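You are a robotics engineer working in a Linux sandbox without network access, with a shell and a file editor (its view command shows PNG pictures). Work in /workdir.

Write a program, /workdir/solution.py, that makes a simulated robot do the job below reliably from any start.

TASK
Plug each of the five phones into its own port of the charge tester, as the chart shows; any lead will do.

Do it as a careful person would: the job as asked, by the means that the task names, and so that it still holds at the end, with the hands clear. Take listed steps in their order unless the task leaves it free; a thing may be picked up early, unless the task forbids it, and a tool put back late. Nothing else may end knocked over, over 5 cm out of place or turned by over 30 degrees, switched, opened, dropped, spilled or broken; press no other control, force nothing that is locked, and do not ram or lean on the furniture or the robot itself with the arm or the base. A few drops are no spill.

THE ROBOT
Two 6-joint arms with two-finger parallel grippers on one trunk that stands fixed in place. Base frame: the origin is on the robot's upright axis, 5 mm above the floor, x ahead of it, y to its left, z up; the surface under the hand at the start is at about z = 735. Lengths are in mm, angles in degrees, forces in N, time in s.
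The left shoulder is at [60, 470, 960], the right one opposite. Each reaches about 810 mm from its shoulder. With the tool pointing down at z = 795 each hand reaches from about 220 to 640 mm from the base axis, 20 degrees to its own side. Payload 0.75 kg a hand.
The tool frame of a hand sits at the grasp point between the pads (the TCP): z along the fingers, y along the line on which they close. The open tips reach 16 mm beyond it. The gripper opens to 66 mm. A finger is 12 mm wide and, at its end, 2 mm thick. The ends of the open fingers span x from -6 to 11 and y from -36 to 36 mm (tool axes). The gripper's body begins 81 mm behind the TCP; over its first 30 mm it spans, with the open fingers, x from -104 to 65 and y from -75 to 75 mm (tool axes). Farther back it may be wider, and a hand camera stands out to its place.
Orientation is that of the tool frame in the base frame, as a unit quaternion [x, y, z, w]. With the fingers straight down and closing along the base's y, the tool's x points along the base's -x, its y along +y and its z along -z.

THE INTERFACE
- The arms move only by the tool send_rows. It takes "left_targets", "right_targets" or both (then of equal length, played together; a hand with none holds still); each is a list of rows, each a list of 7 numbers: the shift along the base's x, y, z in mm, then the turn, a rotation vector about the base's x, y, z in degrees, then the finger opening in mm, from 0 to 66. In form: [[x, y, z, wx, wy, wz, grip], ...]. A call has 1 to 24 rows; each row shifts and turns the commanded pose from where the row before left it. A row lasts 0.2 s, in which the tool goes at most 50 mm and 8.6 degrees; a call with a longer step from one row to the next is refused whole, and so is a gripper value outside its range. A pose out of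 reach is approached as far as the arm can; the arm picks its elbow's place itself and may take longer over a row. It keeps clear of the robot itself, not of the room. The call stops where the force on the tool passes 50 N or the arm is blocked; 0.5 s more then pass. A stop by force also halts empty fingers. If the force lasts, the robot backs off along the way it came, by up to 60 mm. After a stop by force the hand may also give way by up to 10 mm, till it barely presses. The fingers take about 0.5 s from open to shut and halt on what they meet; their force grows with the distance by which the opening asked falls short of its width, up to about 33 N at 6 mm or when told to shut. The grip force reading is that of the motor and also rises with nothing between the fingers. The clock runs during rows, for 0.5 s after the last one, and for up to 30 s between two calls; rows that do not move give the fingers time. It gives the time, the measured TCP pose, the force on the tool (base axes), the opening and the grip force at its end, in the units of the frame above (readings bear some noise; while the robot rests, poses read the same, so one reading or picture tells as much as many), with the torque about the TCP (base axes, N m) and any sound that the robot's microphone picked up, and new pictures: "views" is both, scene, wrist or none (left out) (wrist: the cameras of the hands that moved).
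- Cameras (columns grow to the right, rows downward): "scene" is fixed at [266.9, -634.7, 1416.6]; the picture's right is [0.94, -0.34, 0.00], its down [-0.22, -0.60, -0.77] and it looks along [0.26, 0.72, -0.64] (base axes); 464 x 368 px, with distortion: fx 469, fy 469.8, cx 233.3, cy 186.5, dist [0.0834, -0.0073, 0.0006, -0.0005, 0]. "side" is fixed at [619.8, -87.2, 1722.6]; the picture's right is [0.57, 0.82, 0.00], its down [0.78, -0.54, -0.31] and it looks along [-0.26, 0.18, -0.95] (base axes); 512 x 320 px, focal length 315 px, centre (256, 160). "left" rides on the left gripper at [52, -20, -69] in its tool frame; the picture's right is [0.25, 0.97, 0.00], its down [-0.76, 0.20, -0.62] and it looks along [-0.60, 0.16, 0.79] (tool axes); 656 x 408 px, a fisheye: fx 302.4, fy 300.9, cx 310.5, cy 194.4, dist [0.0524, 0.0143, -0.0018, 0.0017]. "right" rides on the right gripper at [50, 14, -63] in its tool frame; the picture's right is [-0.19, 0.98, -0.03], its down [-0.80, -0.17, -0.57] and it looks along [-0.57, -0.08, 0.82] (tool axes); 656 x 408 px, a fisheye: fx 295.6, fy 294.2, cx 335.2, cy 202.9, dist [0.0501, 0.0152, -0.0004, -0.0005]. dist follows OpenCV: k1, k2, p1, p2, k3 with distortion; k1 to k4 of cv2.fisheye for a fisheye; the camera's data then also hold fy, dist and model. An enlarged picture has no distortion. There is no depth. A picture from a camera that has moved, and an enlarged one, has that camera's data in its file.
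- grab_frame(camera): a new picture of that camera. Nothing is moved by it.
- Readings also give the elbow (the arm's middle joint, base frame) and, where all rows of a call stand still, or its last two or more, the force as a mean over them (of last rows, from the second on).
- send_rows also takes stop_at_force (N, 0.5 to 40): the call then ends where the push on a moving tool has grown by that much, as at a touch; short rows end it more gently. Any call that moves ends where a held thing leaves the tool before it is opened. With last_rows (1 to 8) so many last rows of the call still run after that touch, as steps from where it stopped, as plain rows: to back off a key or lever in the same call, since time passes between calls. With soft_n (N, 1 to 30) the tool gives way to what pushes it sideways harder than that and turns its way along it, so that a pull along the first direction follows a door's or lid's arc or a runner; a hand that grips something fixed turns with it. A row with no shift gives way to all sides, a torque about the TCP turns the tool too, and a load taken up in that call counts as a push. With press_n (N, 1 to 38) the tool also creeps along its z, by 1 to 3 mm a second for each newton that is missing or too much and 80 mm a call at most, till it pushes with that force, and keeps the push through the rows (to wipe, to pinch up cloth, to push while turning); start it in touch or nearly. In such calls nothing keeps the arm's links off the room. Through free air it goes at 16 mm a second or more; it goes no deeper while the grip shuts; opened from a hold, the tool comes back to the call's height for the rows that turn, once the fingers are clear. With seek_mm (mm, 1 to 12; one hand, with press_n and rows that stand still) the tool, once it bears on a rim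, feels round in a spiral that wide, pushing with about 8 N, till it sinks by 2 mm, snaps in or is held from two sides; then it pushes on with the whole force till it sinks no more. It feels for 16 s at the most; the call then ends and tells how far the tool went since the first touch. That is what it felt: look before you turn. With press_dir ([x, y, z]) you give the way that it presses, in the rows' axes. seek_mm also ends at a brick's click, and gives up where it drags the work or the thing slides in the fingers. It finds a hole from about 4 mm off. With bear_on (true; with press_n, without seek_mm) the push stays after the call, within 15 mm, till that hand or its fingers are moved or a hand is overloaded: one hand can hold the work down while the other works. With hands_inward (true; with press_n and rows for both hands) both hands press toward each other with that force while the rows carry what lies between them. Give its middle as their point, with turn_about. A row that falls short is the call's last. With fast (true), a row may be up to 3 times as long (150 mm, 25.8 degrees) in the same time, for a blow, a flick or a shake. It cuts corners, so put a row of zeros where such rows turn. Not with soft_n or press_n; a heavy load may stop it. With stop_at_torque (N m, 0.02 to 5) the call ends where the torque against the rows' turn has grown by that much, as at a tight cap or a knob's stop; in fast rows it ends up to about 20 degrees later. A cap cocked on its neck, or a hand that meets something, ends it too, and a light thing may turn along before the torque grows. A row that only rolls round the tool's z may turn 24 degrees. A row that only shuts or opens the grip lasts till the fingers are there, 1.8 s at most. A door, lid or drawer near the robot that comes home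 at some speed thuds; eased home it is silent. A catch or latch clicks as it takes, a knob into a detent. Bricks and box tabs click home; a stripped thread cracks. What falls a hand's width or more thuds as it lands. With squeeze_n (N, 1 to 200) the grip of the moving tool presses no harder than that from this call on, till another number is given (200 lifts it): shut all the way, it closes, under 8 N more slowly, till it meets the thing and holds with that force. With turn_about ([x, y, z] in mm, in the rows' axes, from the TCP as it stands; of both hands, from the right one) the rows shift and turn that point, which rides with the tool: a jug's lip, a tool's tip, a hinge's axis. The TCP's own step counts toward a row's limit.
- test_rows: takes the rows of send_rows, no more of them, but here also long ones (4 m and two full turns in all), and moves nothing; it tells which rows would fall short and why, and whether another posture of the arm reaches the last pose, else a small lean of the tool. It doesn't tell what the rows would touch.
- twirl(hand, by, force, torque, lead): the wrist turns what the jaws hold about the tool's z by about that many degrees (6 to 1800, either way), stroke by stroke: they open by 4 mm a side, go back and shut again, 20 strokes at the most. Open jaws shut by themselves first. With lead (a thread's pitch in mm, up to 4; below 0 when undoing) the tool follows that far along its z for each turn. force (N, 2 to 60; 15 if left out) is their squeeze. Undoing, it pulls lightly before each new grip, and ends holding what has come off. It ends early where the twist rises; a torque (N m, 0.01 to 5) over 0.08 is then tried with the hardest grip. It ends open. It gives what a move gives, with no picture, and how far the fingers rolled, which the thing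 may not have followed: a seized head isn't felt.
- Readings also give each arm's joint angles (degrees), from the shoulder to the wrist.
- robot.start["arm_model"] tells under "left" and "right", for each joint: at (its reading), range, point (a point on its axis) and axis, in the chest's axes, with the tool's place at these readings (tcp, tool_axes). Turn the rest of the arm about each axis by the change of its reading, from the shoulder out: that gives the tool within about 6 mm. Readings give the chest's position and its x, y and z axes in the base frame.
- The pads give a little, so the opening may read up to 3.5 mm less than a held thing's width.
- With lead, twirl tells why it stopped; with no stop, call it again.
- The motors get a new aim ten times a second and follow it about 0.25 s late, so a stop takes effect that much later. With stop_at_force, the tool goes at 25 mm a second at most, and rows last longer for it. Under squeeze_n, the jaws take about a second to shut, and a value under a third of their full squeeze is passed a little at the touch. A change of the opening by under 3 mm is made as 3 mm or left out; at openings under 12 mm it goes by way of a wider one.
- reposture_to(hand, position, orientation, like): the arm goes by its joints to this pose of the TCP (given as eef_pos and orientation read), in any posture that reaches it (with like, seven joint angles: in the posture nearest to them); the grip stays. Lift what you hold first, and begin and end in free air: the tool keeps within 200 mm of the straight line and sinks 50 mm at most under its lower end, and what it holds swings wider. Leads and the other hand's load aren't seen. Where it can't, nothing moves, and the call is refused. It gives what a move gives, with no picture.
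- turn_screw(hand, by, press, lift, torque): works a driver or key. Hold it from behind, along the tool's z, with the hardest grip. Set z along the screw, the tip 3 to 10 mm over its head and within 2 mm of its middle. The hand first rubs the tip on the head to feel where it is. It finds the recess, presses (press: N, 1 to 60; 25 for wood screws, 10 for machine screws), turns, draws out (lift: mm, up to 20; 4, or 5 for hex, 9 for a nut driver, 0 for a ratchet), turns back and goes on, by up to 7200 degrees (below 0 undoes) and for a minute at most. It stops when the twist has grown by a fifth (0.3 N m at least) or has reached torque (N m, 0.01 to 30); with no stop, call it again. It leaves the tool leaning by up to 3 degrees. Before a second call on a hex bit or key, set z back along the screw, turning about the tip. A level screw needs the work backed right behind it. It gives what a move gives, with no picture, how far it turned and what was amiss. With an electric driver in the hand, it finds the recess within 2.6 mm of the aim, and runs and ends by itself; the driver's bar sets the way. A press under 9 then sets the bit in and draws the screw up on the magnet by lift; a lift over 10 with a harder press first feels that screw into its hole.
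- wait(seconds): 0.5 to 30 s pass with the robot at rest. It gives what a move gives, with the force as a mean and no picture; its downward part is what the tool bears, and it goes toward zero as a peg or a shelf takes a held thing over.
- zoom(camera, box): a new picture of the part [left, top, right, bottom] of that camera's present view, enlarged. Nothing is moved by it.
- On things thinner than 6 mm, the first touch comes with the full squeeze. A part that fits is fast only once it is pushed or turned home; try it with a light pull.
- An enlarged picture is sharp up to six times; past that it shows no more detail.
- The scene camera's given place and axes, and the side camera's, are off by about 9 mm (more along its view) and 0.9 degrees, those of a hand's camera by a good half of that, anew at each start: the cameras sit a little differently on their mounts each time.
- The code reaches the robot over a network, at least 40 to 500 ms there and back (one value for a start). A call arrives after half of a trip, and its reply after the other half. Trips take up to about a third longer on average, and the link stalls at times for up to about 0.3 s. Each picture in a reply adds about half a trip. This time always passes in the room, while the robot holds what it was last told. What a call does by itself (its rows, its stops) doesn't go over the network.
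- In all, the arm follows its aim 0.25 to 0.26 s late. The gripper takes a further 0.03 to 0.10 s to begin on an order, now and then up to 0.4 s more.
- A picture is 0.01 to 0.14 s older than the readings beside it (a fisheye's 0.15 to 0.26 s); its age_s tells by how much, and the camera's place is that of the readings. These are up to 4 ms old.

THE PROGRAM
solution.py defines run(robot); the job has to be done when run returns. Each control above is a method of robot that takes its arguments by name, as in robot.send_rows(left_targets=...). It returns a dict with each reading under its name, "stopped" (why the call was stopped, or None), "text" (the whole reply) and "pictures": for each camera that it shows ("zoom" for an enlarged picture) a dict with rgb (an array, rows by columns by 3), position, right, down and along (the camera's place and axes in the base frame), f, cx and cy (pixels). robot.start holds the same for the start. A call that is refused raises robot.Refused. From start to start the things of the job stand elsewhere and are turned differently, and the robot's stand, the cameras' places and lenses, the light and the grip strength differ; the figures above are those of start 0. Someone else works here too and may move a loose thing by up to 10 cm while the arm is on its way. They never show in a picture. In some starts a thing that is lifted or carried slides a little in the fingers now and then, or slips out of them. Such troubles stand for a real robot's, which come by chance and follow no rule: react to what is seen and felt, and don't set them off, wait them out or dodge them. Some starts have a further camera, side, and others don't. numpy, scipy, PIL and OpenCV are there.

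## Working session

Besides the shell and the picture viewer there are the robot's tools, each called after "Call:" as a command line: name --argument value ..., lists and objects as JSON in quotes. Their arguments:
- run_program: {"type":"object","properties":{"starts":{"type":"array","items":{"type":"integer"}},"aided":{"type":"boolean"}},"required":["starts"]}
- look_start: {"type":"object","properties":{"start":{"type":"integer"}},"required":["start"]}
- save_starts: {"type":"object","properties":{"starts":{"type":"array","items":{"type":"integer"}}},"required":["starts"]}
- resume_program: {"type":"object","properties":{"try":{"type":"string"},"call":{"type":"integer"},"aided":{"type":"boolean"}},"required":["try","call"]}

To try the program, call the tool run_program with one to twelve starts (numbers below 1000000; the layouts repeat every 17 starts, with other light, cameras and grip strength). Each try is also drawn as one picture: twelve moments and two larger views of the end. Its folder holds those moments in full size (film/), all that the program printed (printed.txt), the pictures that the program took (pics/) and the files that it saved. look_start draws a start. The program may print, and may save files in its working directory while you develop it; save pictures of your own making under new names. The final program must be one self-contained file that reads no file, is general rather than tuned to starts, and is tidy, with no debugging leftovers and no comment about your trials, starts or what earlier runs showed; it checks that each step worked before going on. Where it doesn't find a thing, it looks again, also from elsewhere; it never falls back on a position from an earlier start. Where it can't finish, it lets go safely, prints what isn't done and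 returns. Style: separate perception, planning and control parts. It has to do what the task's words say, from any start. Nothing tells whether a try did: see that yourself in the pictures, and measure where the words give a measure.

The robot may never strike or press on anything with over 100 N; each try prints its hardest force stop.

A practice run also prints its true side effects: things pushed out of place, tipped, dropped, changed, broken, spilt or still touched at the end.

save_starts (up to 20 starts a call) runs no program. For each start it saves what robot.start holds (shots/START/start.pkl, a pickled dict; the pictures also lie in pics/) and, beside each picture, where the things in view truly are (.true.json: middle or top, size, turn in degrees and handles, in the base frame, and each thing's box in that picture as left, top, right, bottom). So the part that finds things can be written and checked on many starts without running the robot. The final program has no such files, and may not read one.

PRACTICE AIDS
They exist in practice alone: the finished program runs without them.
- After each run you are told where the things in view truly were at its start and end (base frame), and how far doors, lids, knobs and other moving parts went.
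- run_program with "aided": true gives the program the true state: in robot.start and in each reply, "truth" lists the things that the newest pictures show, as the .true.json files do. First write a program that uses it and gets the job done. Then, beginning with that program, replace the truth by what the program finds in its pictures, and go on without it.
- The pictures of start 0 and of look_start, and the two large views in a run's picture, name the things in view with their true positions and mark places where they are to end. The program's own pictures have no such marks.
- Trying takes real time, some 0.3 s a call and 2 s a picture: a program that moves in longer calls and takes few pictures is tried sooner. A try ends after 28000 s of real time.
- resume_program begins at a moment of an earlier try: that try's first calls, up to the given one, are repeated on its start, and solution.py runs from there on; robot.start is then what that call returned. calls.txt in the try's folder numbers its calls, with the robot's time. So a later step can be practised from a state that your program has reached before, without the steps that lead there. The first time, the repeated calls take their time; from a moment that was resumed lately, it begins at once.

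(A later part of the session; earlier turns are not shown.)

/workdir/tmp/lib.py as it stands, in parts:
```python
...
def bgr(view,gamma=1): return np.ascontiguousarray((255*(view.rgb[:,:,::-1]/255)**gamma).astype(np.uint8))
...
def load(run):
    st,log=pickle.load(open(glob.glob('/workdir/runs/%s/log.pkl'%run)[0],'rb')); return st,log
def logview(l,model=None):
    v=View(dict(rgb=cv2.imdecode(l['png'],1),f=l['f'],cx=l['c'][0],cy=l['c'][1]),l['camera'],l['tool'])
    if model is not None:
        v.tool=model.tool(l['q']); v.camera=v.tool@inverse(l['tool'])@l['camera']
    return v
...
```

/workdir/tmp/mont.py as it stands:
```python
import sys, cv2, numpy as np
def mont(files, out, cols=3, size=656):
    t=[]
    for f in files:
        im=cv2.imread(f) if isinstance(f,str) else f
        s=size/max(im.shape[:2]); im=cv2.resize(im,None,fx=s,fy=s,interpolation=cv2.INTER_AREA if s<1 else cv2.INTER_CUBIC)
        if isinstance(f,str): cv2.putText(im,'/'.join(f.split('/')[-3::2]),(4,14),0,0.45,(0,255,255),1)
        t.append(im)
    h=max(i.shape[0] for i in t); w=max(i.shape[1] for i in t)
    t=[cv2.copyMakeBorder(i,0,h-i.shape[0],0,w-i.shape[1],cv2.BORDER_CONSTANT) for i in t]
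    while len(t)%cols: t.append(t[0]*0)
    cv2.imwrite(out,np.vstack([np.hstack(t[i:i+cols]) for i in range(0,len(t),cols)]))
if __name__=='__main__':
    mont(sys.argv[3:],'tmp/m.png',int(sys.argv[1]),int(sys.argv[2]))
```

```bash
cd /workdir && cat src/b_vision.py src/c_model.py
```

```text
# ======================================================================================================================
# Perception: pictures, and fitting the outlines of known shapes to them
# ======================================================================================================================

def sample(image, pixels):
    flat = pixels.reshape(-1, pixels.shape[-2], 2).astype(np.float32)
    values = cv2.remap(image, flat, None, cv2.INTER_LINEAR)
    return values.reshape(pixels.shape[:-1] + image.shape[2:])


class View:
    """An undistorted picture, with the pose of its camera and of the tool that carries the camera."""

    def __init__(self, picture, camera, tool=None):
        self.rgb = picture["rgb"].astype(np.float32)
        self.size = np.array(self.rgb.shape[1::-1])
        self.focal, self.centre = picture["f"], np.array([picture["cx"], picture["cy"]])
        self.camera, self.tool = camera, tool
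        self._edges = {}

    @property
    def eye(self):
        return self.camera[:3, 3]

    def project(self, points):
        seen = (points - self.eye) @ self.camera[:3, :3]
        return seen[..., :2] / np.maximum(seen[..., 2:], 1e-3) * self.focal + self.centre

    def shows(self, points, margin=2):
        pixels = self.project(points)
        return ((pixels > margin) & (pixels < self.size - 1 - margin)).all(-1)

    def on_level(self, pixels, height):
        flat = (np.asarray(pixels, float) - self.centre) / self.focal
        rays = np.concatenate([flat, np.ones_like(flat[..., :1])], -1) @ self.camera[:3, :3].T
        return self.eye + rays * (height - self.eye[2]) / np.minimum(rays[..., 2:], -0.05)

    def colours(self, points):
        return sample(self.rgb, self.project(points))

    def edges(self, blur):
        """The direction of the edge at each pixel, as a vector at twice its angle that is about 1 long on any edge
        which stands out from the grain, whatever its contrast."""
        if not self._edges:
            smooth = cv2.GaussianBlur(self.rgb, (0, 0), 1.2)
            dx, dy = (cv2.Scharr(smooth, -1, *order) / 32 for order in ((1, 0), (0, 1)))
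            xx, yy, xy = (dx * dx).sum(2), (dy * dy).sum(2), (dx * dy).sum(2)
            energy = xx + yy
            floor = 8 * np.median(energy) + 1 + 0.5 * cv2.dilate(energy, np.ones((5, 5), np.uint8))
            self._edges[0] = np.dstack([xx - yy, 2 * xy]) * (1.5 / (energy + floor))[..., None].astype(np.float32)
        if blur not in self._edges:
            self._edges[blur] = cv2.GaussianBlur(self._edges[0], (0, 0), blur)
        return self._edges[blur]

    def trace(self, shape, frame, scale=1.0):
        """The points of a shape's outline that are in sight, with their pixels, normals and weights."""
        points, tangents, weights = shape.outline(apply(inverse(frame), self.eye) / scale)
        pixels = self.project(apply(frame, points * scale))
        along = self.project(apply(frame, (points + 0.01 * tangents) * scale)) - pixels
        weights = weights * np.linalg.norm(along, axis=1)
        return points, pixels, unit(along)[:, ::-1] * (1, -1), weights / weights.clip(0).sum()


def doubled(normals):
    return np.c_[normals[:, 0] ** 2 - normals[:, 1] ** 2, 2 * normals[:, 0] * normals[:, 1]]


def strokes(lines, spacing):
    """Points along (start, end, weight) lines, with the piece of line and the weight that each stands for."""
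    starts, ends, weights = (np.array(part, float) for part in zip(*lines))
    counts = np.maximum(1, np.round(np.linalg.norm(ends - starts, axis=1) / spacing)).astype(int)
    line = np.repeat(np.arange(len(counts)), counts)
    pieces = ((ends - starts) / counts[:, None])[line]
    rank = np.arange(len(line)) - np.repeat(np.cumsum(counts) - counts, counts)
    return starts[line] + pieces * (rank[:, None] + 0.5), pieces, weights[line]


@dataclass
class Fit:
    frame: np.ndarray
    scale: float
    quality: float

    @property
    def place(self):
        return self.frame[:3, 3]


def align(sights, frame, spread, scale=1.0, count=250):
    """Fit a shape to one or more (view, shape) pairs by an annealed search round a first guess.

    spread tells how far the guess may be off: three shifts and three turns in its own axes, and its relative size.
    """
    spread = np.array(spread, float)
    free = np.diag(spread)[spread > 0]
    chance = np.random.default_rng(0)

    def placed(guess):
        change = guess @ free
        return frame @ pose(change[:3], change[3:6]), scale * (1 + change[6])

    def pixels_of(view, points, guesses):
        changes = guesses @ free
        turned = points @ rotation(changes[:, 3:6]).transpose(0, 2, 1) * scale * (1 + changes[:, 6, None, None])
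        return view.project(apply(frame, turned + changes[:, None, :3]))

    def scores(traces, guesses, blur):
        return np.mean([np.tensordot(sample(view.edges(blur), pixels_of(view, points, guesses)),
                                     doubled(normals) * weights[:, None], 2)
                        for view, (points, _, normals, weights) in traces], 0)

    best, step = np.zeros((1, len(free))), None
    while step is None or step > 0.15:
        traces = [(view, view.trace(shape, *placed(best[0]))) for view, shape in sights]
        metric = 0
        for view, (points, pixels, normals, weights) in traces:
            rates = ((pixels_of(view, points, best[0] + 1e-3 * np.eye(len(free))) - pixels) * normals).sum(2) * 1e3
            metric = metric + (rates * weights.clip(0)) @ rates.T / len(traces)
        if step is None:
            step = max(np.sqrt(np.trace(metric)) / 4, 1.5)
            guesses = chance.normal(size=(5 * count, len(free)))
        else:
            scatter = np.linalg.inv(metric * len(free) / step ** 2 + 4 * np.eye(len(free)))
            guesses = best[chance.integers(len(best), size=count)]
            guesses = guesses + chance.normal(size=guesses.shape) @ np.linalg.cholesky(scatter).T
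            step *= 0.72
        guesses = np.vstack([best, guesses])
        blur = 2 ** int(np.clip(np.round(np.log2(step)), 0, 3))
        merit = scores(traces, guesses, blur) * np.hypot(1, blur / 1.5) - 0.004 * (guesses ** 2).sum(1)
        best = guesses[np.argsort(-merit)[:25 if step > 1.5 else 8]]
    return Fit(*placed(best[0]), scores(traces, best[:1], 1)[0])


def scan(view, shape, height, headings, scale=1.0, tiles=3, most=12, tilt=LEVEL):
    """Rough poses of a shape at a known height and tilt, wherever the picture resembles it; the best come first."""
    reach = 48
    edges = cv2.copyMakeBorder(view.edges(2)[::2, ::2], *[reach] * 4, cv2.BORDER_CONSTANT)
    rows, columns = (np.linspace(0, n - 2 * reach, tiles + 1).astype(int) for n in edges.shape[:2])
    scores = np.zeros((len(headings), rows[-1], columns[-1]), np.float32)
    for (top, bottom), (left, right) in itertools.product(zip(rows, rows[1:]), zip(columns, columns[1:])):
        middle = np.array([left + right, top + bottom])
        for index, heading in enumerate(headings):
            _, pixels, normals, weights = view.trace(shape, level(view.on_level(middle, height), heading) @ tilt, scale)
            cells = np.clip(np.round((pixels - middle) / 2).astype(int), -reach, reach) + reach
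            (u, v), (width, depth) = cells.min(0), np.ptp(cells, axis=0)
            pattern = np.zeros((depth + 1, width + 1, 2), np.float32)
            np.add.at(pattern, (cells[:, 1] - v, cells[:, 0] - u), doubled(normals) * weights[:, None])
            window = edges[top + v:bottom + v + depth, left + u:right + u + width]
            scores[index, top:bottom, left:right] = cv2.matchTemplate(window, pattern, cv2.TM_CCORR)
    peaks = (scores == maximum_filter(scores, (9, 7, 7), mode=("wrap", "nearest", "nearest"))) & (scores > 0.12)
    spots = np.argwhere(peaks)[np.argsort(-scores[peaks])[:most]]
    return [level(view.on_level((2 * u, 2 * v), height), headings[index]) @ tilt for index, v, u in spots]


# ======================================================================================================================
# Perception: the shapes of fingers, sockets and plugs
# ======================================================================================================================

class Fingers:
    """The ends of both fingers in the tool's frame, at a given opening."""
    RIM = np.array([[13.75, 15.05, -14], [7.85, 1.8, 16], [8, 0, 16], [-2.1, 0, 16], [-12.6, 2.9, -14]])
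    SOLID = Solid(np.vstack([RIM, [[-2.1, 1.8, 16], [-12.6, 15.05, -14], [14, 2.9, -14]]]))

    def __init__(self, opening):
        self.offset = np.array([0, opening / 2, 0])

    def outline(self, eye):
        rims = [(self.RIM + self.offset) * (1, side, 1) for side in (1, -1)]
        return strokes([(a, b, 1) for rim in rims for a, b in zip(rim, rim[1:])], 1.5)

    def hide(self, eye, points):
        return np.any([self.SOLID.hides(eye * flip - self.offset, points * flip - self.offset)
                       for flip in ((1, 1, 1), (1, -1, 1))], 0)


class Rim:
    """The frame round a socket's mouth."""

    def __init__(self, width, height, border):
        lines = []
        for extra in (0, border):
            corners = np.array([[0, 1, 1], [0, -1, 1], [0, -1, -1], [0, 1, -1]]) * (0, width / 2 + extra,
                                                                                    height / 2 + extra)
            lines += [(a, b, 1 + (a[1] == b[1])) for a, b in zip(corners, np.roll(corners, 1, 0))]
        self.lines = strokes(lines, 1.2)

    def outline(self, eye):
        return self.lines


class PlugShape:
    """A rounded body about the origin, with a tapered metal nose ahead of it and a sleeve and the cord behind."""
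    ROUNDING, TAPER, SLEEVE, COLLAR, NECK, CORD = 1.65, 1.55, 8.0, 3.2, 2.4, 1.8

    def __init__(self, body, nose):
        self.half, self.nose = np.array(body) / 2, np.array(nose) * (1, 0.5, 0.5)
        self.reach = self.half[0] + self.nose[0]
        self.core = Solid(grid((1, -1), (1, -1), (1, -1)) * (self.half - 0.5))
        ring = np.array([[0, np.cos(a), np.sin(a)] for a in np.arange(6) * np.pi / 3])
        self.sleeve = Solid(np.vstack([ring * 3.4 - (self.half[0], 0, 0), ring * 2.2 - (self.half[0] + 14, 0, 0)]))
        self.parts = [Solid(grid((1, -1), (1, -1), (1, -1)) * self.half),
                      Solid(grid((0, self.reach), (1, -1), (1, -1)) * (1, *self.nose[1:])),
                      Solid(np.vstack([ring * 3.6 - (self.half[0], 0, 0), ring * 2.6 - (self.half[0] + 22, 0, 0)]))]

    def height(self, tilt):
        """How high the middle is above the table that the plug rests on."""
        return max(np.abs(tilt[2, :3]) @ corner for corner in (self.half, (self.reach, *self.nose[1:])))

    def body_lines(self, eye):
        lines, axes = [], np.eye(3)
        for i, j, k in ((0, 1, 2), (1, 2, 0), (2, 0, 1)):
            for one, other in itertools.product((axes[j], -axes[j]), (axes[k], -axes[k])):
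                middle = (one + other) * (self.half - self.ROUNDING)
                a, b = (eye - middle) @ one, (eye - middle) @ other
                if max(a, b) > 0:
                    crease = min(a, b) > 0
                    bulge = one + other if crease else one * abs(b) + other * abs(a)
                    middle = middle + self.ROUNDING * bulge / np.sqrt(bulge @ bulge)
                    span = axes[i] * (self.half[i] - self.ROUNDING)
                    lines.append((middle - span, middle + span, 0.3 if crease else 1))
        return lines

    def nose_lines(self, eye):
        front, (_, y, z), end = self.half[0], self.nose, self.reach - self.TAPER
        left, right = (z if abs(eye[1]) < y or side * eye[1] < 0 else -z for side in (1, -1))
        return [((front, y, left), (end, y, left), 0.6), ((front, -y, right), (end, -y, right), 0.6),
                ((end, y, z), (end, -y, z), 0.6)]

    def tail_lines(self, eye):
        back, neck = np.array([-self.half[0], 0, 0]), np.array([-self.half[0] - self.SLEEVE, 0, 0])
        up, aside = unit(np.array([[0, eye[1], eye[2]], [0, eye[2], -eye[1]]]))
        lines = []
        for out in (aside, -aside):
            lines += [(back + out * self.COLLAR, neck + out * self.NECK, 1),
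                      (neck + out * self.CORD, neck + out * self.CORD - (4, 0, 0), 0.4)]
        arc = [neck + self.NECK * (aside * np.cos(a) + up * np.sin(a)) for a in np.linspace(0, np.pi, 6)]
        return lines + [(a, b, 0.7) for a, b in zip(arc, arc[1:])]

    def outline(self, eye):
        body, rest = strokes(self.body_lines(eye), 1.5), strokes(self.nose_lines(eye) + self.tail_lines(eye), 1.5)
        seen = ~np.r_[self.sleeve.hides(eye, body[0]), self.core.hides(eye, rest[0])]
        return tuple(np.concatenate(parts)[seen] for parts in zip(body, rest))


class PlainTopped:
    """A plug's shape for searching: edges along its top count against it, since cords have them."""

    def __init__(self, shape):
        x, y, z = shape.half
        self.shape = shape
        self.top = strokes([((3 - x, across, z), (x - 3, across, z), -0.7) for across in np.linspace(3 - y, y - 3, 3)], 3)

    def outline(self, eye):
        points, tangents, weights = self.shape.outline(eye)
        weights = weights * (1 + (np.abs(tangents[:, 0]) < 1e-6))
        return tuple(np.concatenate(parts) for parts in zip((points, tangents, weights), self.top))


@dataclass(eq=False)
class Kind:
    """A kind of plug and the socket that takes it, at their nominal size."""
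    name: str
    plug: PlugShape
    rim: Rim


WIDE = Kind("wide", PlugShape((24.3, 16, 9.2), (9, 12.1, 4.5)), Rim(13.25, 5.7, 0.65))
SLIM = Kind("slim", PlugShape((23, 12, 7.8), (6.5, 8.2, 2.6)), Rim(9.1, 3.45, 0.55))


# ======================================================================================================================
# Perception: where the arms truly are
# ======================================================================================================================

class TrueArm:
    """An arm whose links are off from the motors' angles, by a fixed amount and by yielding to their weight."""
    SPREAD = np.array([0.8, 0.6, 0.8, 2.5, 1.2, 3.5] + [0.06, 0.12, 0.8, 0.8] + [0.7] * 3 + [0.3] * 3)
    LEAST_ELBOW, LEAST_BEND, MOST_ROLL = 20, 7, 132
    ROOM = np.array([7, 1.2, 8, 7, 7, 7])
    NEAREST_TO_TRUNK = (262, 0, 810)

    def __init__(self, chain):
        self.chain, self.errors = chain, np.zeros(len(self.SPREAD))
        self.low, self.high = (chain.limits + (2.3, -2.3)).T
        self.low[2:5], self.high[3] = (self.LEAST_ELBOW, -self.MOST_ROLL, self.LEAST_BEND), self.MOST_ROLL
        self.wrist = apply(inverse(chain.tool), chain.points[4])
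        self.stretch = self.span(chain.forward(self.low))

    def span(self, tool):
        """The distance from the shoulder to the wrist."""
        return np.linalg.norm(tool[..., :3, :3] @ self.wrist + tool[..., :3, 3] - self.chain.points[1], axis=-1)

    def effects(self, angles):
        """The turn of each link for a unit of each error of the joints."""
        return np.c_[np.eye(6), np.diag(self.chain.weight(angles))[:, 1:5]]

    def offsets(self, angles):
        return self.effects(angles) @ self.errors[:-6]

    @property
    def fingers(self):
        return pose(self.errors[-6:-3], self.errors[-3:])

    def tool(self, angles):
        return self.chain.forward(angles + self.offsets(angles)) @ self.fingers

    def sensitivity(self, angles, spot):
        """The shift of a spot in the tool's frame for a unit of each error."""
        links = angles + self.offsets(angles)
        axes = self.chain.forward(links)[:3, :3]
        return np.c_[self.chain.jacobian(links, spot)[:3] @ self.effects(angles), axes,
                     axes @ np.radians(np.cross(np.eye(3), spot)).T]

    def solve(self, target, near, room=0.0):
        """The motor angles for a true pose, or None where that is out of reach or the wrist nearly straight."""
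        links = self.chain.solve(target @ inverse(self.fingers), near)
        if links is None:
            return None
        angles = links - self.offsets(links - self.offsets(links))
        return angles if self.room(angles) > room else None

    def room(self, angles):
        """How far the joints are from the ends of their ways, and the hand from the trunk, where 1 is ample."""
        ahead = (apply(self.chain.forward(angles), (0, 0, -60)) - self.NEAREST_TO_TRUNK) @ (1, 0, 0.45)
        return min(ahead / 10, *(np.minimum(angles - self.low, self.high - angles) / self.ROOM))

    def reaches(self, *targets, room=1.0):
        """Whether the arm, coming from above, gets to each of some poses."""
        if max(map(self.span, targets)) > self.stretch:
            return False
        angles = self.chain.zero
        for target in targets:
            angles = self.line(angles, target, 200)[-1]
            if angles is None or self.room(angles) < room:
                return False
        return True

    def line(self, angles, target, step, righting=0.0):
        """Motor angles along a straight line to a true pose, with None where it is out of reach.

        Half way along, the tool gives up a share of its lean, which keeps the wrist from straightening.
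        """
        start, line = self.tool(angles), []
        change = difference(target, start)
        count = int(max(np.linalg.norm(change[:3]), 4.5 * np.linalg.norm(change[3:])) / step) + 1
        for part in np.arange(1, count + 1) / count:
            between = pose(turn=change[3:] * part) @ start
            lean = np.degrees(np.cross((0, 0, -1), between[:3, 2]))
            between = pose(turn=-lean * righting * 4 * part * (1 - part)) @ between
            between[:3, 3] = start[:3, 3] + change[:3] * part
            line.append(self.solve(between, angles))
            angles = angles if line[-1] is None else line[-1]
        return line

    def path(self, angles, targets, step):
        """Motor angles along straight lines through true poses, or None."""
        path = [angles]
        for target in targets:
            best = []
            for righting in (0, 0.4, 0.8):
                line = self.line(path[-1], target, step, righting)
                if line[-1] is not None:
                    best = max(best, [angles for angles in line if angles is not None], key=len)
                if len(best) == len(line):
                    break
            if not best:
                return None
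            path += best
        return path[1:]


@dataclass(eq=False)
class Socket:
    kind: Kind
    name: str
    frame: np.ndarray = None
    lead: str = None
    home: bool = False
    presses: int = 0
    skew: float = 0
    slide: float = 0

    def entry(self, side):
        """How a plug stands in the mouth: straight, unless the arm on that side only reaches it a little askew."""
        return pose(turn=-side * self.skew * np.array([1, 0, 1]))


class Rig:
    """The row of ports and phones. Every sighting of a socket refines the row and the models of both arms."""
    PORT_PITCH, PORT_HEIGHT, PHONE_PITCH = 32, 42, 82

    def __init__(self, models, first, last):
        self.models, self.sightings = models, []
        self.ports = [Socket(WIDE, f"port {number}") for number in range(1, 6)]
        self.phones = []
        heading = np.degrees(np.arctan2(last[0] - first[0], first[1] - last[1]))
        self.guess = np.r_[(first + last) / 2, heading, self.PORT_PITCH, 0, 0]
        self.spread = np.array([100, 100, 15, 30, 3, 8, 4.0])
        self.values = self.guess.copy()
        self.lay_out()

    @property
    def sockets(self):
        return self.ports + self.phones

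    @property
    def frame(self):
        return level(self.values[:3], self.values[3])

    @property
    def table(self):
        return self.values[2] - self.PORT_HEIGHT * self.scale(WIDE)

    def scale(self, kind):
        """How large the plugs and sockets of a kind are, to judge by the spacing of the sockets."""
        if kind is WIDE:
            return self.values[4] / self.PORT_PITCH
        scales = np.diff(np.sort(self.values[8::3])) / self.PHONE_PITCH
        return np.mean([scale for scale in scales if abs(scale - 1) < 0.12] or [1.0])

    @property
    def span(self):
        return self.values[8::3].min() - 50, self.values[8::3].max() + 50

    def holds(self, lead, kind):
        return any(socket.lead == lead and socket.kind is kind for socket in self.sockets)

    def front(self, across, part=0.0):
        """How far the tester's or the racks' front lies behind the ports at a part of its height, and that height."""
        tester, overhang = np.abs(across) < 2.75 * self.values[4], 10 * (part < 0.6)
        return np.where(tester, 0, self.values[5] - 1 + overhang), part * np.where(tester, 72 * self.scale(WIDE), 48)

    def covers(self, places, margin=0):
        """Whether places on the table lie under the tester or a rack."""
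        behind, across, _ = np.moveaxis(apply(inverse(self.frame), places), -1, 0)
        return (behind > self.front(across)[0] - margin) & (across > self.span[0]) & (across < self.span[1])

    def places(self, values):
        """The values are the middle port's place, the row's heading, the ports' pitch, how far the phones lie
        behind and above the ports, and each phone's own offset."""
        ports = np.outer(2 - np.arange(5), (0, values[4], 0))
        phones = values[7:].reshape(-1, 3) + (values[5], 0, values[6])
        return apply(level(values[:3], values[3]), np.vstack([ports, phones]))

    def lay_out(self):
        for socket, place in zip(self.sockets, self.places(self.values)):
            socket.frame = level(place, self.values[3])

    def add_phone(self, across):
        self.phones.append(Socket(SLIM, "phone"))
        self.guess, self.values = np.r_[self.guess, 0, across, 0], np.r_[self.values, 0, across, 0]
        self.spread = np.r_[self.spread, 1, 30, 0.2]
        self.lay_out()
        return self.phones[-1]

    def note(self, arm, view, socket, place):
        """Keep the line of sight to a socket, in the frame of the tool."""
        eye, spot = apply(inverse(view.tool), [view.eye, place])
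        across = np.linalg.svd([spot - eye])[2][1:]
        self.sightings.append((arm.model, arm.angles, socket, eye, across / (0.15 + 0.001 * np.linalg.norm(spot - eye))))

    def adjust(self):
        size = len(TrueArm.SPREAD)
        spread = np.r_[np.tile(TrueArm.SPREAD, len(self.models)), self.spread]
        for _ in range(3):
            places = self.places(self.values)
            rates = np.array([self.places(self.values + step) - places for step in 0.01 * np.eye(len(self.values))]) / 0.01
            rows = [np.diag(1 / spread)]
            misses = [np.concatenate([model.errors for model in self.models] + [self.values - self.guess]) / spread]
            for model, angles, socket, eye, across in self.sightings:
                index, first, tool = self.sockets.index(socket), size * self.models.index(model), model.tool(angles)
                spot = apply(inverse(tool), places[index])
                row = np.zeros((3, len(spread)))
                row[:, first:first + size] = -model.sensitivity(angles, spot)
                row[:, -len(self.values):] = rates[:, index].T
                miss = across @ (spot - eye)
                trust = (1 + miss @ miss / 4) ** -0.25
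                rows.append(trust * across @ tool[:3, :3].T @ row)
                misses.append(trust * miss)
            step = -np.linalg.lstsq(np.vstack(rows), np.concatenate(misses), rcond=None)[0]
            for model, part in zip(self.models, step[:-len(self.values)].reshape(-1, size)):
                model.errors = model.errors + part
            self.values = self.values + step[-len(self.values):]
        self.lay_out()
```

```bash
cd /workdir && cp -r src src_v4 && cat tmp/sub.py tmp/lib.py tmp/brief.sh && cat tmp/t55.py | head -60
```

```text
def sub(f,a,b,n=1):
    f='/workdir/'+f; s=open(f).read(); assert s.count(a)>=1,('missing',a); assert n==0 or s.count(a)==n,('count',s.count(a),a); open(f,'w').write(s.replace(a,b))

def cut(f,a,b,new):
    f='/workdir/'+f; s=open(f).read(); i=s.index(a); j=s.index(b,i) if b else len(s); open(f,'w').write(s[:i]+new+s[j:])
import pickle,sys,glob,time
sys.path.insert(0,'/workdir/tmp')
from mont import mont
import types
_src=''.join(open(f).read() for f in sorted(glob.glob('/workdir/src/[a-y]_*.py')))
if open('/workdir/tmp/sol.py').read()!=_src: open('/workdir/tmp/sol.py','w').write(_src)
from sol import *
import sol
np.set_printoptions(precision=2,suppress=True,linewidth=200)
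def picview(pic):
    T=np.eye(4); T[:3,:3]=np.array([pic['right'],pic['down'],pic['along']]).T; T[:3,3]=pic['position']
    return View(pic,T)
def bgr(view,gamma=1): return np.ascontiguousarray((255*(view.rgb[:,:,::-1]/255)**gamma).astype(np.uint8))
def draw(im,view,shape,frame,scale=1,col=(0,0,255),text=None):
    px=view.trace(shape,frame,scale)[1]
    for u,v in px: cv2.circle(im,(int(round(u*8)),int(round(v*8))),6,col,-1,cv2.LINE_AA,3)
    if text: cv2.putText(im,text,(int(px[:,0].max())+2,int(px[:,1].mean())),0,.45,col,1,cv2.LINE_AA)
def load(run):
    st,log=pickle.load(open(glob.glob('/workdir/runs/%s/log.pkl'%run)[0],'rb')); return st,log
def logview(l,model=None):
    v=View(dict(rgb=cv2.imdecode(l['png'],1),f=l['f'],cx=l['c'][0],cy=l['c'][1]),l['camera'],l['tool'])
    if model is not None:
        v.tool=model.tool(l['q']); v.camera=v.tool@inverse(l['tool'])@l['camera']
    return v
class Fake:
    def __init__(s,st,log,h):
        s.name=h; s.side=1 if h=='left' else -1; s.chain=Chain(st['arm_model'][h],np.array([0,0,960.])); s.model=TrueArm(s.chain)
        s.L=[l for l in log if l['kind']=='view' and l['h']==h]; s.i=0; s.angles=s.L[0]['q']; s.mount=inverse(s.L[0]['tool'])@s.L[0]['camera']; s.width=66
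    tool=property(lambda s:s.model.tool(s.angles))
    def move(s,*a,**k): pass
    park=grip=move
    def look(s,place,half):
        l=s.L[s.i]; s.i+=1; s.angles=l['q']; s.width=l['width']; v=logview(l); v.tool=s.tool; v.camera=s.tool@s.mount; v.l=l; return v
def resid(rig): return np.array([ (lambda T,a:T[:3,:3]@a.T@a@(apply(inverse(T),s.frame[:3,3])-e))(m.tool(q),unit(a)) for m,q,s,e,a in rig.sightings])
def logrig(st,log):
    r=[l for l in log if l['kind']=='rig'][0]; M=[TrueArm(Chain(st['arm_model'][h],np.array([0,0,960.]))) for h in ('left','right')]
    for m,e in zip(M,r['errors']): m.errors=e
    rig=Rig(M,np.array([0,1,0.]),np.zeros(3)); [rig.add_phone(0) for _ in range(5)]; rig.values=r['values']; rig.lay_out(); return rig
def trueplugs(truth):
    out=[];col=None
    for t in truth:
        if 'charging lead' in t['name']: col=t['name'].split()[0].replace('teal','green')
        if 'plug' in t['name']: out.append((col,t['name'].split()[0],np.array(t['centre']),t['yaw']+90,t))
    return out
#!/bin/bash
for r in "$@"; do echo "== $r"; grep -h -E "^STEP|anew|RESULT|Pressing|Error|Trouble|heard|^calls" /workdir/runs/$r/printed.txt | sed -E 's/STEP //; s/(Trying|Looking) anew, since( the)?/ !/; s/ lean / l/; s/ cost / $/; s/ \[16. 16.\]//; s/body@-3/b/; s/the commanded pose is now.*//; s/arm was stopped in row//; s/Pressing the plug in/ P/; s/c[0-9]+ v/v/; s/the phone for port/ph/; s/^(RESULT.*sweeps [0-9]+).*/\1/; s/ (wide|slim) 0\./-\1./; s/-wide/-w/; s/-slim/-s/; s/ -> REST/>/; s/ -> phone />ph/; s/ -> port />p/' | cut -c1-${W:-100}; done
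from lib import *
rows=pickle.load(open('moves.pkl','rb')); D=[]
for r in rows:
    if r['part']!='cord': continue
    s=r['s']; T=inverse(level((*s[:2],0),s[2])); c=apply(T,np.c_[r['cord'],np.zeros(len(r['cord']))]); plan=np.r_[apply(T,(*r['plan'][:2],0))[:2],wrap(r['plan'][2]-s[2])]
    best=None
    for i in range(3,20):
        if abs(c[i,0]-r['at'])>2: continue
        grip=c[i]; length=np.linalg.norm(grip)
        for turn,way in itertools.product((0,-30,30,-55,55),(30,45,60,80)):
            h=bearing(-grip)+turn; shift=apply(level((0,0,0),h),(-way,0,0)); lag=2*np.degrees(np.arctan(np.tan(np.radians(turn)/2)*np.exp(-way/length)))
            p=apply(level(grip+shift,h-lag),(length,0,0)); e=np.linalg.norm(np.r_[p[:2],turn-lag]-plan)
            if best is None or e<best[0]: best=(e,shift[:2],length)
    if best and best[0]<5:
        got=np.r_[apply(T,(*r['e'][:2],0))[:2],wrap(r['e'][2]-s[2])]; piv=apply(T,(*r['piv'],0))[:2]
        D.append(np.r_[best[1],best[2],got,piv])
D=np.array(D); print(len(D))
for name,S in (('near',D[:,2]<62),('far',D[:,2]>=62)):
    d=D[S]; sh,got,piv=d[:,:2],d[:,3:6],d[:,6:8]
    swing=wrap(bearing(sh-piv)-bearing(-piv)); off=bearing(-piv)
    for j,X in ((0,np.c_[sh[:,0],abs(sh[:,1])]),(1,np.c_[sh[:,1],off]),(2,np.c_[swing,off])):
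        w=np.linalg.lstsq(X,got[:,j],rcond=None)[0]; print(name,len(d),j,w,'res',np.percentile(abs(X@w-got[:,j]),[50,90]))
R=[r for r in rows if r['part']=='body']
X=np.array([[wrap(r['plan'][2]-bearing(r['plan'][:2]-r['piv'])),wrap(r['s'][2]-bearing(r['s'][:2]-r['piv'])),wrap(bearing(r['plan'][:2]-r['piv'])-bearing(r['s'][:2]-r['piv']))] for r in R]); y=np.array([wrap(r['e'][2]-bearing(r['plan'][:2]-r['piv'])) for r in R])
ext=np.array([np.linalg.norm(r['plan'][:2]-r['piv'])-np.linalg.norm(r['s'][:2]-r['piv']) for r in R])
for S in (ext<60,ext>=60):
    w=np.linalg.lstsq(X[S],y[S],rcond=None)[0]; print('body',S.sum(),w,np.percentile(abs(X[S]@w-y[S]),[50,90]),np.percentile(abs(X[S,0]-y[S]),[50,90]))
for r,x,b,e in zip(R,X,y,ext):
    if abs(x[0]-b)>14: print(r['run'][9:],r['n'],r['k'],r['second'],r['s'].round(),r['plan'],r['e'].round(),x.round(),round(e))
```

```bash
cd /workdir && cat src/a_geometry.py | sed -n 1,110p; cat tmp/fits.py tmp/views.py
```

```text
"""Plug five phones into the ports of a charge tester, as its chart shows.

Lengths are in mm, angles in degrees and forces in N. A pose is a 4 x 4 matrix. The x axis of a plug's or a
socket's pose points the way in which the plug goes in, and its z axis points up.
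"""
import collections
import contextlib
import functools
import itertools
from dataclasses import dataclass, replace

import cv2
import numpy as np
from scipy.ndimage import maximum_filter
from scipy.optimize import least_squares, linear_sum_assignment
from scipy.spatial import ConvexHull, KDTree
from scipy.spatial.transform import Rotation


class Trouble(Exception):
    """A step did not work."""


class Stopped(Trouble):
    """An arm did not follow its rows to their end."""


class NotThere(Trouble):
    """A closer look does not show what was seen from afar."""


# ======================================================================================================================
# Geometry
# ======================================================================================================================

def unit(v):
    return v / (np.linalg.norm(v, axis=-1, keepdims=True) + 1e-12)


def rotation(vector):
    return Rotation.from_rotvec(np.array(vector, float), degrees=True).as_matrix()


def pose(place=(0, 0, 0), turn=(0, 0, 0)):
    result = np.eye(4)
    result[:3, :3], result[:3, 3] = cv2.Rodrigues(np.radians(np.array(turn, float)))[0], place
    return result


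def level(place, heading):
    return pose(place, (0, 0, heading))


def raised(frame, height):
    return pose((0, 0, height)) @ frame


def bearing(vector):
    return np.degrees(np.arctan2(vector[..., 1], vector[..., 0]))


def heading_of(frame):
    return bearing(frame[:, 0])


def wrap(angle):
    return (angle + 180) % 360 - 180


def apply(frame, points):
    return np.asarray(points, float) @ frame[:3, :3].T + frame[:3, 3]


def inverse(frame):
    return np.linalg.inv(frame)


def difference(to, start):
    """The shift and the rotation vector that lead from one pose to another."""
    turn = Rotation.from_matrix(to[:3, :3] @ start[:3, :3].T).as_rotvec(degrees=True)
    return np.r_[to[:3, 3] - start[:3, 3], turn]


def grid(*axes):
    return np.stack(np.meshgrid(*axes, indexing="ij"), -1).reshape(-1, len(axes)).astype(float)


LEVEL, DOWN = pose(), pose(turn=(0, 180, 0))
CORNER = np.array([8.0, 0, 16])


def hand_pose(place, heading, lean):
    """The pose of a tool whose fingers lean ahead and have their lowest corners to either side of a place."""
    return level(place, heading) @ pose(turn=(0, -lean, 0)) @ DOWN @ pose(-CORNER)


class Solid:
    """A convex body, given by its corners."""

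    def __init__(self, corners):
        self.planes = np.unique(ConvexHull(corners).equations.round(6), axis=0)

    def hides(self, eye, points, margins=0):
        normals, offsets = self.planes[:, :3], self.planes[:, 3] - np.reshape(margins, (-1, 1))
        rate = (points - eye) @ normals.T
        crossing = -(normals @ eye + offsets) / np.where(np.abs(rate) < 1e-9, 1e-9, rate)
        enters = np.where(rate < 0, crossing, 0).max(1)
        leaves = np.where(rate < 0, np.inf, crossing).min(1)
        return enters < np.minimum(leaves, 1)

# usage: fits.py run what [cols size] [first last]
from lib import *
run,what=sys.argv[1:3]; st,log=load(run); V=[l for l in log if l['kind']=='view']; ims=[]
sel=[int(a) for a in sys.argv[5:]]
for l in log:
    if l['kind']=='fit' and l['what'] in what.split(',') and (not sel or l['view'] in sel):
        v=logview(V[l['view']]); K=WIDE if l['k']=='wide' else SLIM; im=bgr(v,.7)
        sh=BehindFingers(K.plug,l['frame'],v,V[l['view']]['width']); _,px,_,w=v.trace(sh,l['frame'],l['scale'])
        for (u,vv),ww in zip(px,w):
            if ww>w.max()*.03: cv2.circle(im,(int(u*8),int(vv*8)),9,(0,0,255),-1,cv2.LINE_AA,3)
        cv2.putText(im,'%d %s %s'%(l['view'],l['col'],l['k']),(5,25),0,.8,(0,0,255),2); ims.append(im)
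mont(ims,'/workdir/tmp/m.png',int(sys.argv[3]),int(sys.argv[4])); print(len(ims),im.shape)
# usage: views.py run cols size idx...
from lib import *
st,log=load(sys.argv[1]); V=[l for l in log if l['kind']=='view']; ims=[]
for i in map(int,sys.argv[4:]):
    v=logview(V[i]); im=bgr(v,.75)
    for l in log:
        if l['kind']=='fit' and l['view']==V[i]['index']:
            K=WIDE if l['k']=='wide' else SLIM; draw(im,v,K.plug,l['frame'],l['scale'],text=l.get('text'))
    cv2.putText(im,'%d %s %s'%(V[i]['index'],V[i]['h'],V[i]['tag']),(5,25),0,.8,(0,0,255),2); ims.append(im)
mont(ims,'/workdir/tmp/m.png',int(sys.argv[2]),int(sys.argv[3]))
```

```bash
cd /workdir && grep -n "seat .* None" runs/021_*/printed.txt runs/020_*/printed.txt | sed 's/runs\///; s/\/printed.txt//' | cut -c1-90; W=110 tmp/brief.sh 021_start117 021_start101 | cut -c1-110
```

```text
021_start101:180:   seat 122 the phone for port 4 None False
021_start115:104:   seat 87 the phone for port 2 None False
021_start115:135:   seat 96 the phone for port 2 None False
021_start117:233:   seat 155 the phone for port 4 None False
021_start117:358:   seat 220 the phone for port 4 None False
020_start100:166:   seat 121 the phone for port 4 None False
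020_start100:168:   seat 123 the phone for port 3 None False
020_start100:172:   seat 127 port 3 None False
020_start90:97:   seat 82 port 2 None False
020_start92:57:   seat 60 the phone for port 5 None False
020_start92:80:   seat 70 the phone for port 5 None False
020_start92:100:   seat 79 the phone for port 5 None False
020_start92:241:   seat 147 the phone for port 3 None False
020_start92:312:   seat 183 the phone for port 3 None False
020_start94:174:   seat 127 port 2 None False
020_start94:210:   seat 138 port 2 None False
020_start94:306:   seat 206 the phone for port 1 None False
020_start98:41:   seat 50 the phone for port 3 None False
020_start98:130:   seat 91 the phone for port 4 None False
020_start98:435:   seat 251 the phone for port 4 None False
020_start99:173:   seat 122 the phone for port 4 None False
020_start99:205:   seat 136 the phone for port 4 None False
== 021_start117
0 v43 green-s.62 (-119,-60,-7) l b l22 $-0.7>(-162,-184,-46)
1 v47 white-w.63 (-46,304,0) l b l10 $3.4>(-50,343,16)
2 v51 white-s.55 (-50,235,30) l b l22 $0.4>ph2
 P ph 2 home.
3 v57 blue-s.59 (-93,128,90) l body@0 l28 [16.  5.] $2.4>ph1
4 v63 purple-s.55 (-54,-170,-22) r b l28 $4.8>ph3
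5 v68 black-s.60 (-63,21,31) l b l28 $0.9>ph4
6 v86 blue-w.64 (-7,192,34) l cord@-42 l12 $0.4>(-34,184,19)
7 v88 purple-w.59 (-35,-128,-27) l b l28 $1.7>p3
8 v93 black-w.49 (-22,71,-3) l b l28 $3.9>p4
9 v100 green-w.65 (-47,51,7) l b l42 $5.2>(-50,-64,-28)
10 v105 blue-w.63 (-4,197,41) l cord@-69 l0 $1.4>(-44,187,28)
11 v107 white-w.63 (-40,346,3) l b l16 $2.9>p2
12 v112 blue-w.67 (-40,202,35) l cord@-43 l25 $8.3>(-63,187,49)
13 v113 blue-w.70 (-54,183,28) l body@-7 l28 $1.6>p1
14 v118 green-s.59 (-166,-180,-72) r body@0 l34 [ 7. 16.] $9.6>ph5
15 v126 green-w.40 (-53,-56,-68) l cord@-75 l12 $18.4>(-100,1,-48)
 ! fingers closed to 0.0 mm on the green wide plug.
16 v129 green-w.45 (-66,-54,-65) l body@-7 l28 $16.8>p5
 ! green wide plug does not lie as it seemed to.
17 v133 green-w.37 (-67,-50,-64) l cord@-129 l0 [ 4. 16.] $17.3>(-121,0,-51)
 ! fingers closed to 0.0 mm on the green wide plug.
18 v134 green-w.49 (-70,-44,-63) l b l22 $19.7>p5
 ! green wide plug does not lie as it seemed to.
19 v138 green-w.29 (-66,-43,-67) l cord@-60 l12 $21.5>(-114,0,-28)
 ! fingers closed to 0.0 mm on the green wide plug.
20 v141 green-w.50! (-73,-45,-54) l cord@-135 l0 [16.  5.] $16.9>(-132,-2,-42)
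21 v142 green-w.55 (-119,-20,-67) l body@0 l40 [12. 11.] $16.4>p5
 P port 5 home.
 P ph 1 home.
25 v167 black-s.33 (-56,133,8) l b l22 $3.1>ph4
 ! black slim plug does not lie as it seemed to.
26 v169 black-s.36 (-52,133,9) l b l34 $4.2>ph4
 ! black slim plug does not lie as it seemed to.
27 v171 black-s.30 (-52,133,9) l body@-7 l16 $9.1>ph4
 ! black slim plug does not lie as it seemed to.
28 v174 black-s.31! (-48,134,12) l b l22 $10.9>(-134,223,46)
 ! black slim plug does not lie as it seemed to.
29 v176 black-s.18 (-52,133,9) l body@-7 l40 $14.1>ph4
 ! black slim plug does not lie as it seemed to.
30 v178 black-s.12 (-52,133,9) l b l45 $16.6>ph4
 ! black slim plug does not lie as it seemed to.
31 v180 black-s.07 (-52,133,9) l b l28 $20.1>ph4
 ! black slim plug does not lie as it seemed to.
32 v184 black-s.29! (-40,123,8) l body@0 l10 $4.4>(-134,223,51)
 ! black slim plug does not lie as it seemed to.
33 v194 black slim -0.22 (-50,134,9) l cord@-133 l12 $18.2>(-69,129,0)
 ! fingers closed to 0.0 mm on the black slim plug.
34 v196 black-s.29 (-35,139,0) l b l22 [16.  4.] $7.1>ph4
 ! black slim plug does not lie as it seemed to.
35 v199 black-s.23 (-33,140,-1) l b l34 [16.  4.] $9.1>ph4
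 ! black slim plug does not lie as it seemed to.
36 v203 black-s.28! (-40,123,2) l body@0 l34 [15. 16.] $8.0>(-134,223,49)
 ! black slim plug does not lie as it seemed to.
37 v207 black-s.14 (-35,140,0) l b l16 [16.  4.] $12.1>ph4
 ! black slim plug does not lie as it seemed to.
38 v210 black-s.24! (-53,132,9) l cord@-141 l0 $12.1>(-69,125,1)
 ! fingers closed to 0.0 mm on the black slim plug.
39 v212 black-s.21! (-50,133,13) l cord@-110 l25 [ 9. 16.] $15.8>(-67,128,2)
40 v213 black-s.31 (-65,132,8) l body@-7 l40 $12.1>ph4
 ! black slim plug does not lie as it seemed to.
41 v215 black-s.25 (-64,132,9) l body@-7 l45 $15.1>ph4
 ! black slim plug does not lie as it seemed to.
42 v217 black-s.17 (-65,132,8) l body@-7 l10 $17.6>ph4
 ! black slim plug has slipped in the fingers.
43 v222 black-s.37! (-78,149,26) l b l28 $3.3>ph4
 ! black slim plug does not lie as it seemed to.
44 v225 black-s.24 (-78,148,27) l b l22 $8.7>ph4
 ! black slim plug does not lie as it seemed to.
RESULT empty ['ph 4'] steps 45 sweeps 5
calls 1018 real 3503 cpu 677 sim 2722
== 021_start101
0 v43 purple-s.44 (-68,-208,-32) r b l28 $0.1>ph3
1 v48 black-s.56 (-142,-5,-39) l b l28 $3.5>ph4
2 v54 purple-w.57 (-36,-108,14) r b l22 $4.5>(-50,-253,-31)
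3 v58 green-s.56 (-33,-45,44) r b l28 $0.5>ph5
4 v63 green-w.65 (-74,-50,-7) r b l28 $1.1>p5
5 v68 black-w.55 (-71,16,-58) r b l16 $1.3>p4
6 v73 purple-w.51 (-45,-257,-32) r b l28 $2.3>p3
7 v81 white-w.53 (-56,303,41) l b l22 $3.6>(-64,334,46)
8 v85 white-s.47 (-61,244,37) l b l28 $0.6>ph2
9 v90 white-w.46 (-48,345,17) l b l34 $3.7>p2
10 v95 blue-w.60 (-5,203,15) l cord@-43 l12 $5.0>(-42,184,35)
11 v97 blue-s.54 (-39,85,-27) l body@0 l16 $1.6>ph1
 P ph 1 home.
12 v104 blue-w.52 (-12,175,-8) l cord@-43 l0 [16.  4.] $12.7>(-74,149,37)
13 v105 blue-w.56 (-57,121,-30) l b l28 [ 5. 16.] $10.4>p1
 ! a finger did not get down beside the blue wide plug.
14 v108 blue-w.43 (-52,133,-24) l body@-7 l28 [ 4. 16.] $11.8>p1
   [call 518] ['heard: pop']
 P port 1 home.
 P ph 3 home.
 P ph 1 home.
 P ph 2 home.
RESULT empty ['ph 4'] steps 18 sweeps 12
calls 806 real 2610 cpu 623 sim 1972
```

```bash
cd /workdir/tmp && cat > t60.py <<'E'
from lib import *
ims=[]
for run,idx in (('021_start101',[122]),('021_start117',[155,220]),('021_start115',[87,96]),('020_start100',[121,123,127]),('020_start92',[147,183]),('020_start94',[127,206]),('020_start98',[91,251]),('020_start99',[122,136])):
    st,log=load(run); V=[l for l in log if l['kind']=='view']
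    for i in idx:
        v=logview(V[i]); im=bgr(v,.7); cv2.putText(im,'%s %d'%(run[9:],i),(5,25),0,.8,(0,0,255),2); ims.append(im)
mont(ims,'m.png',4,380)
E
python3 t60.py
```

```text
(no output)
```

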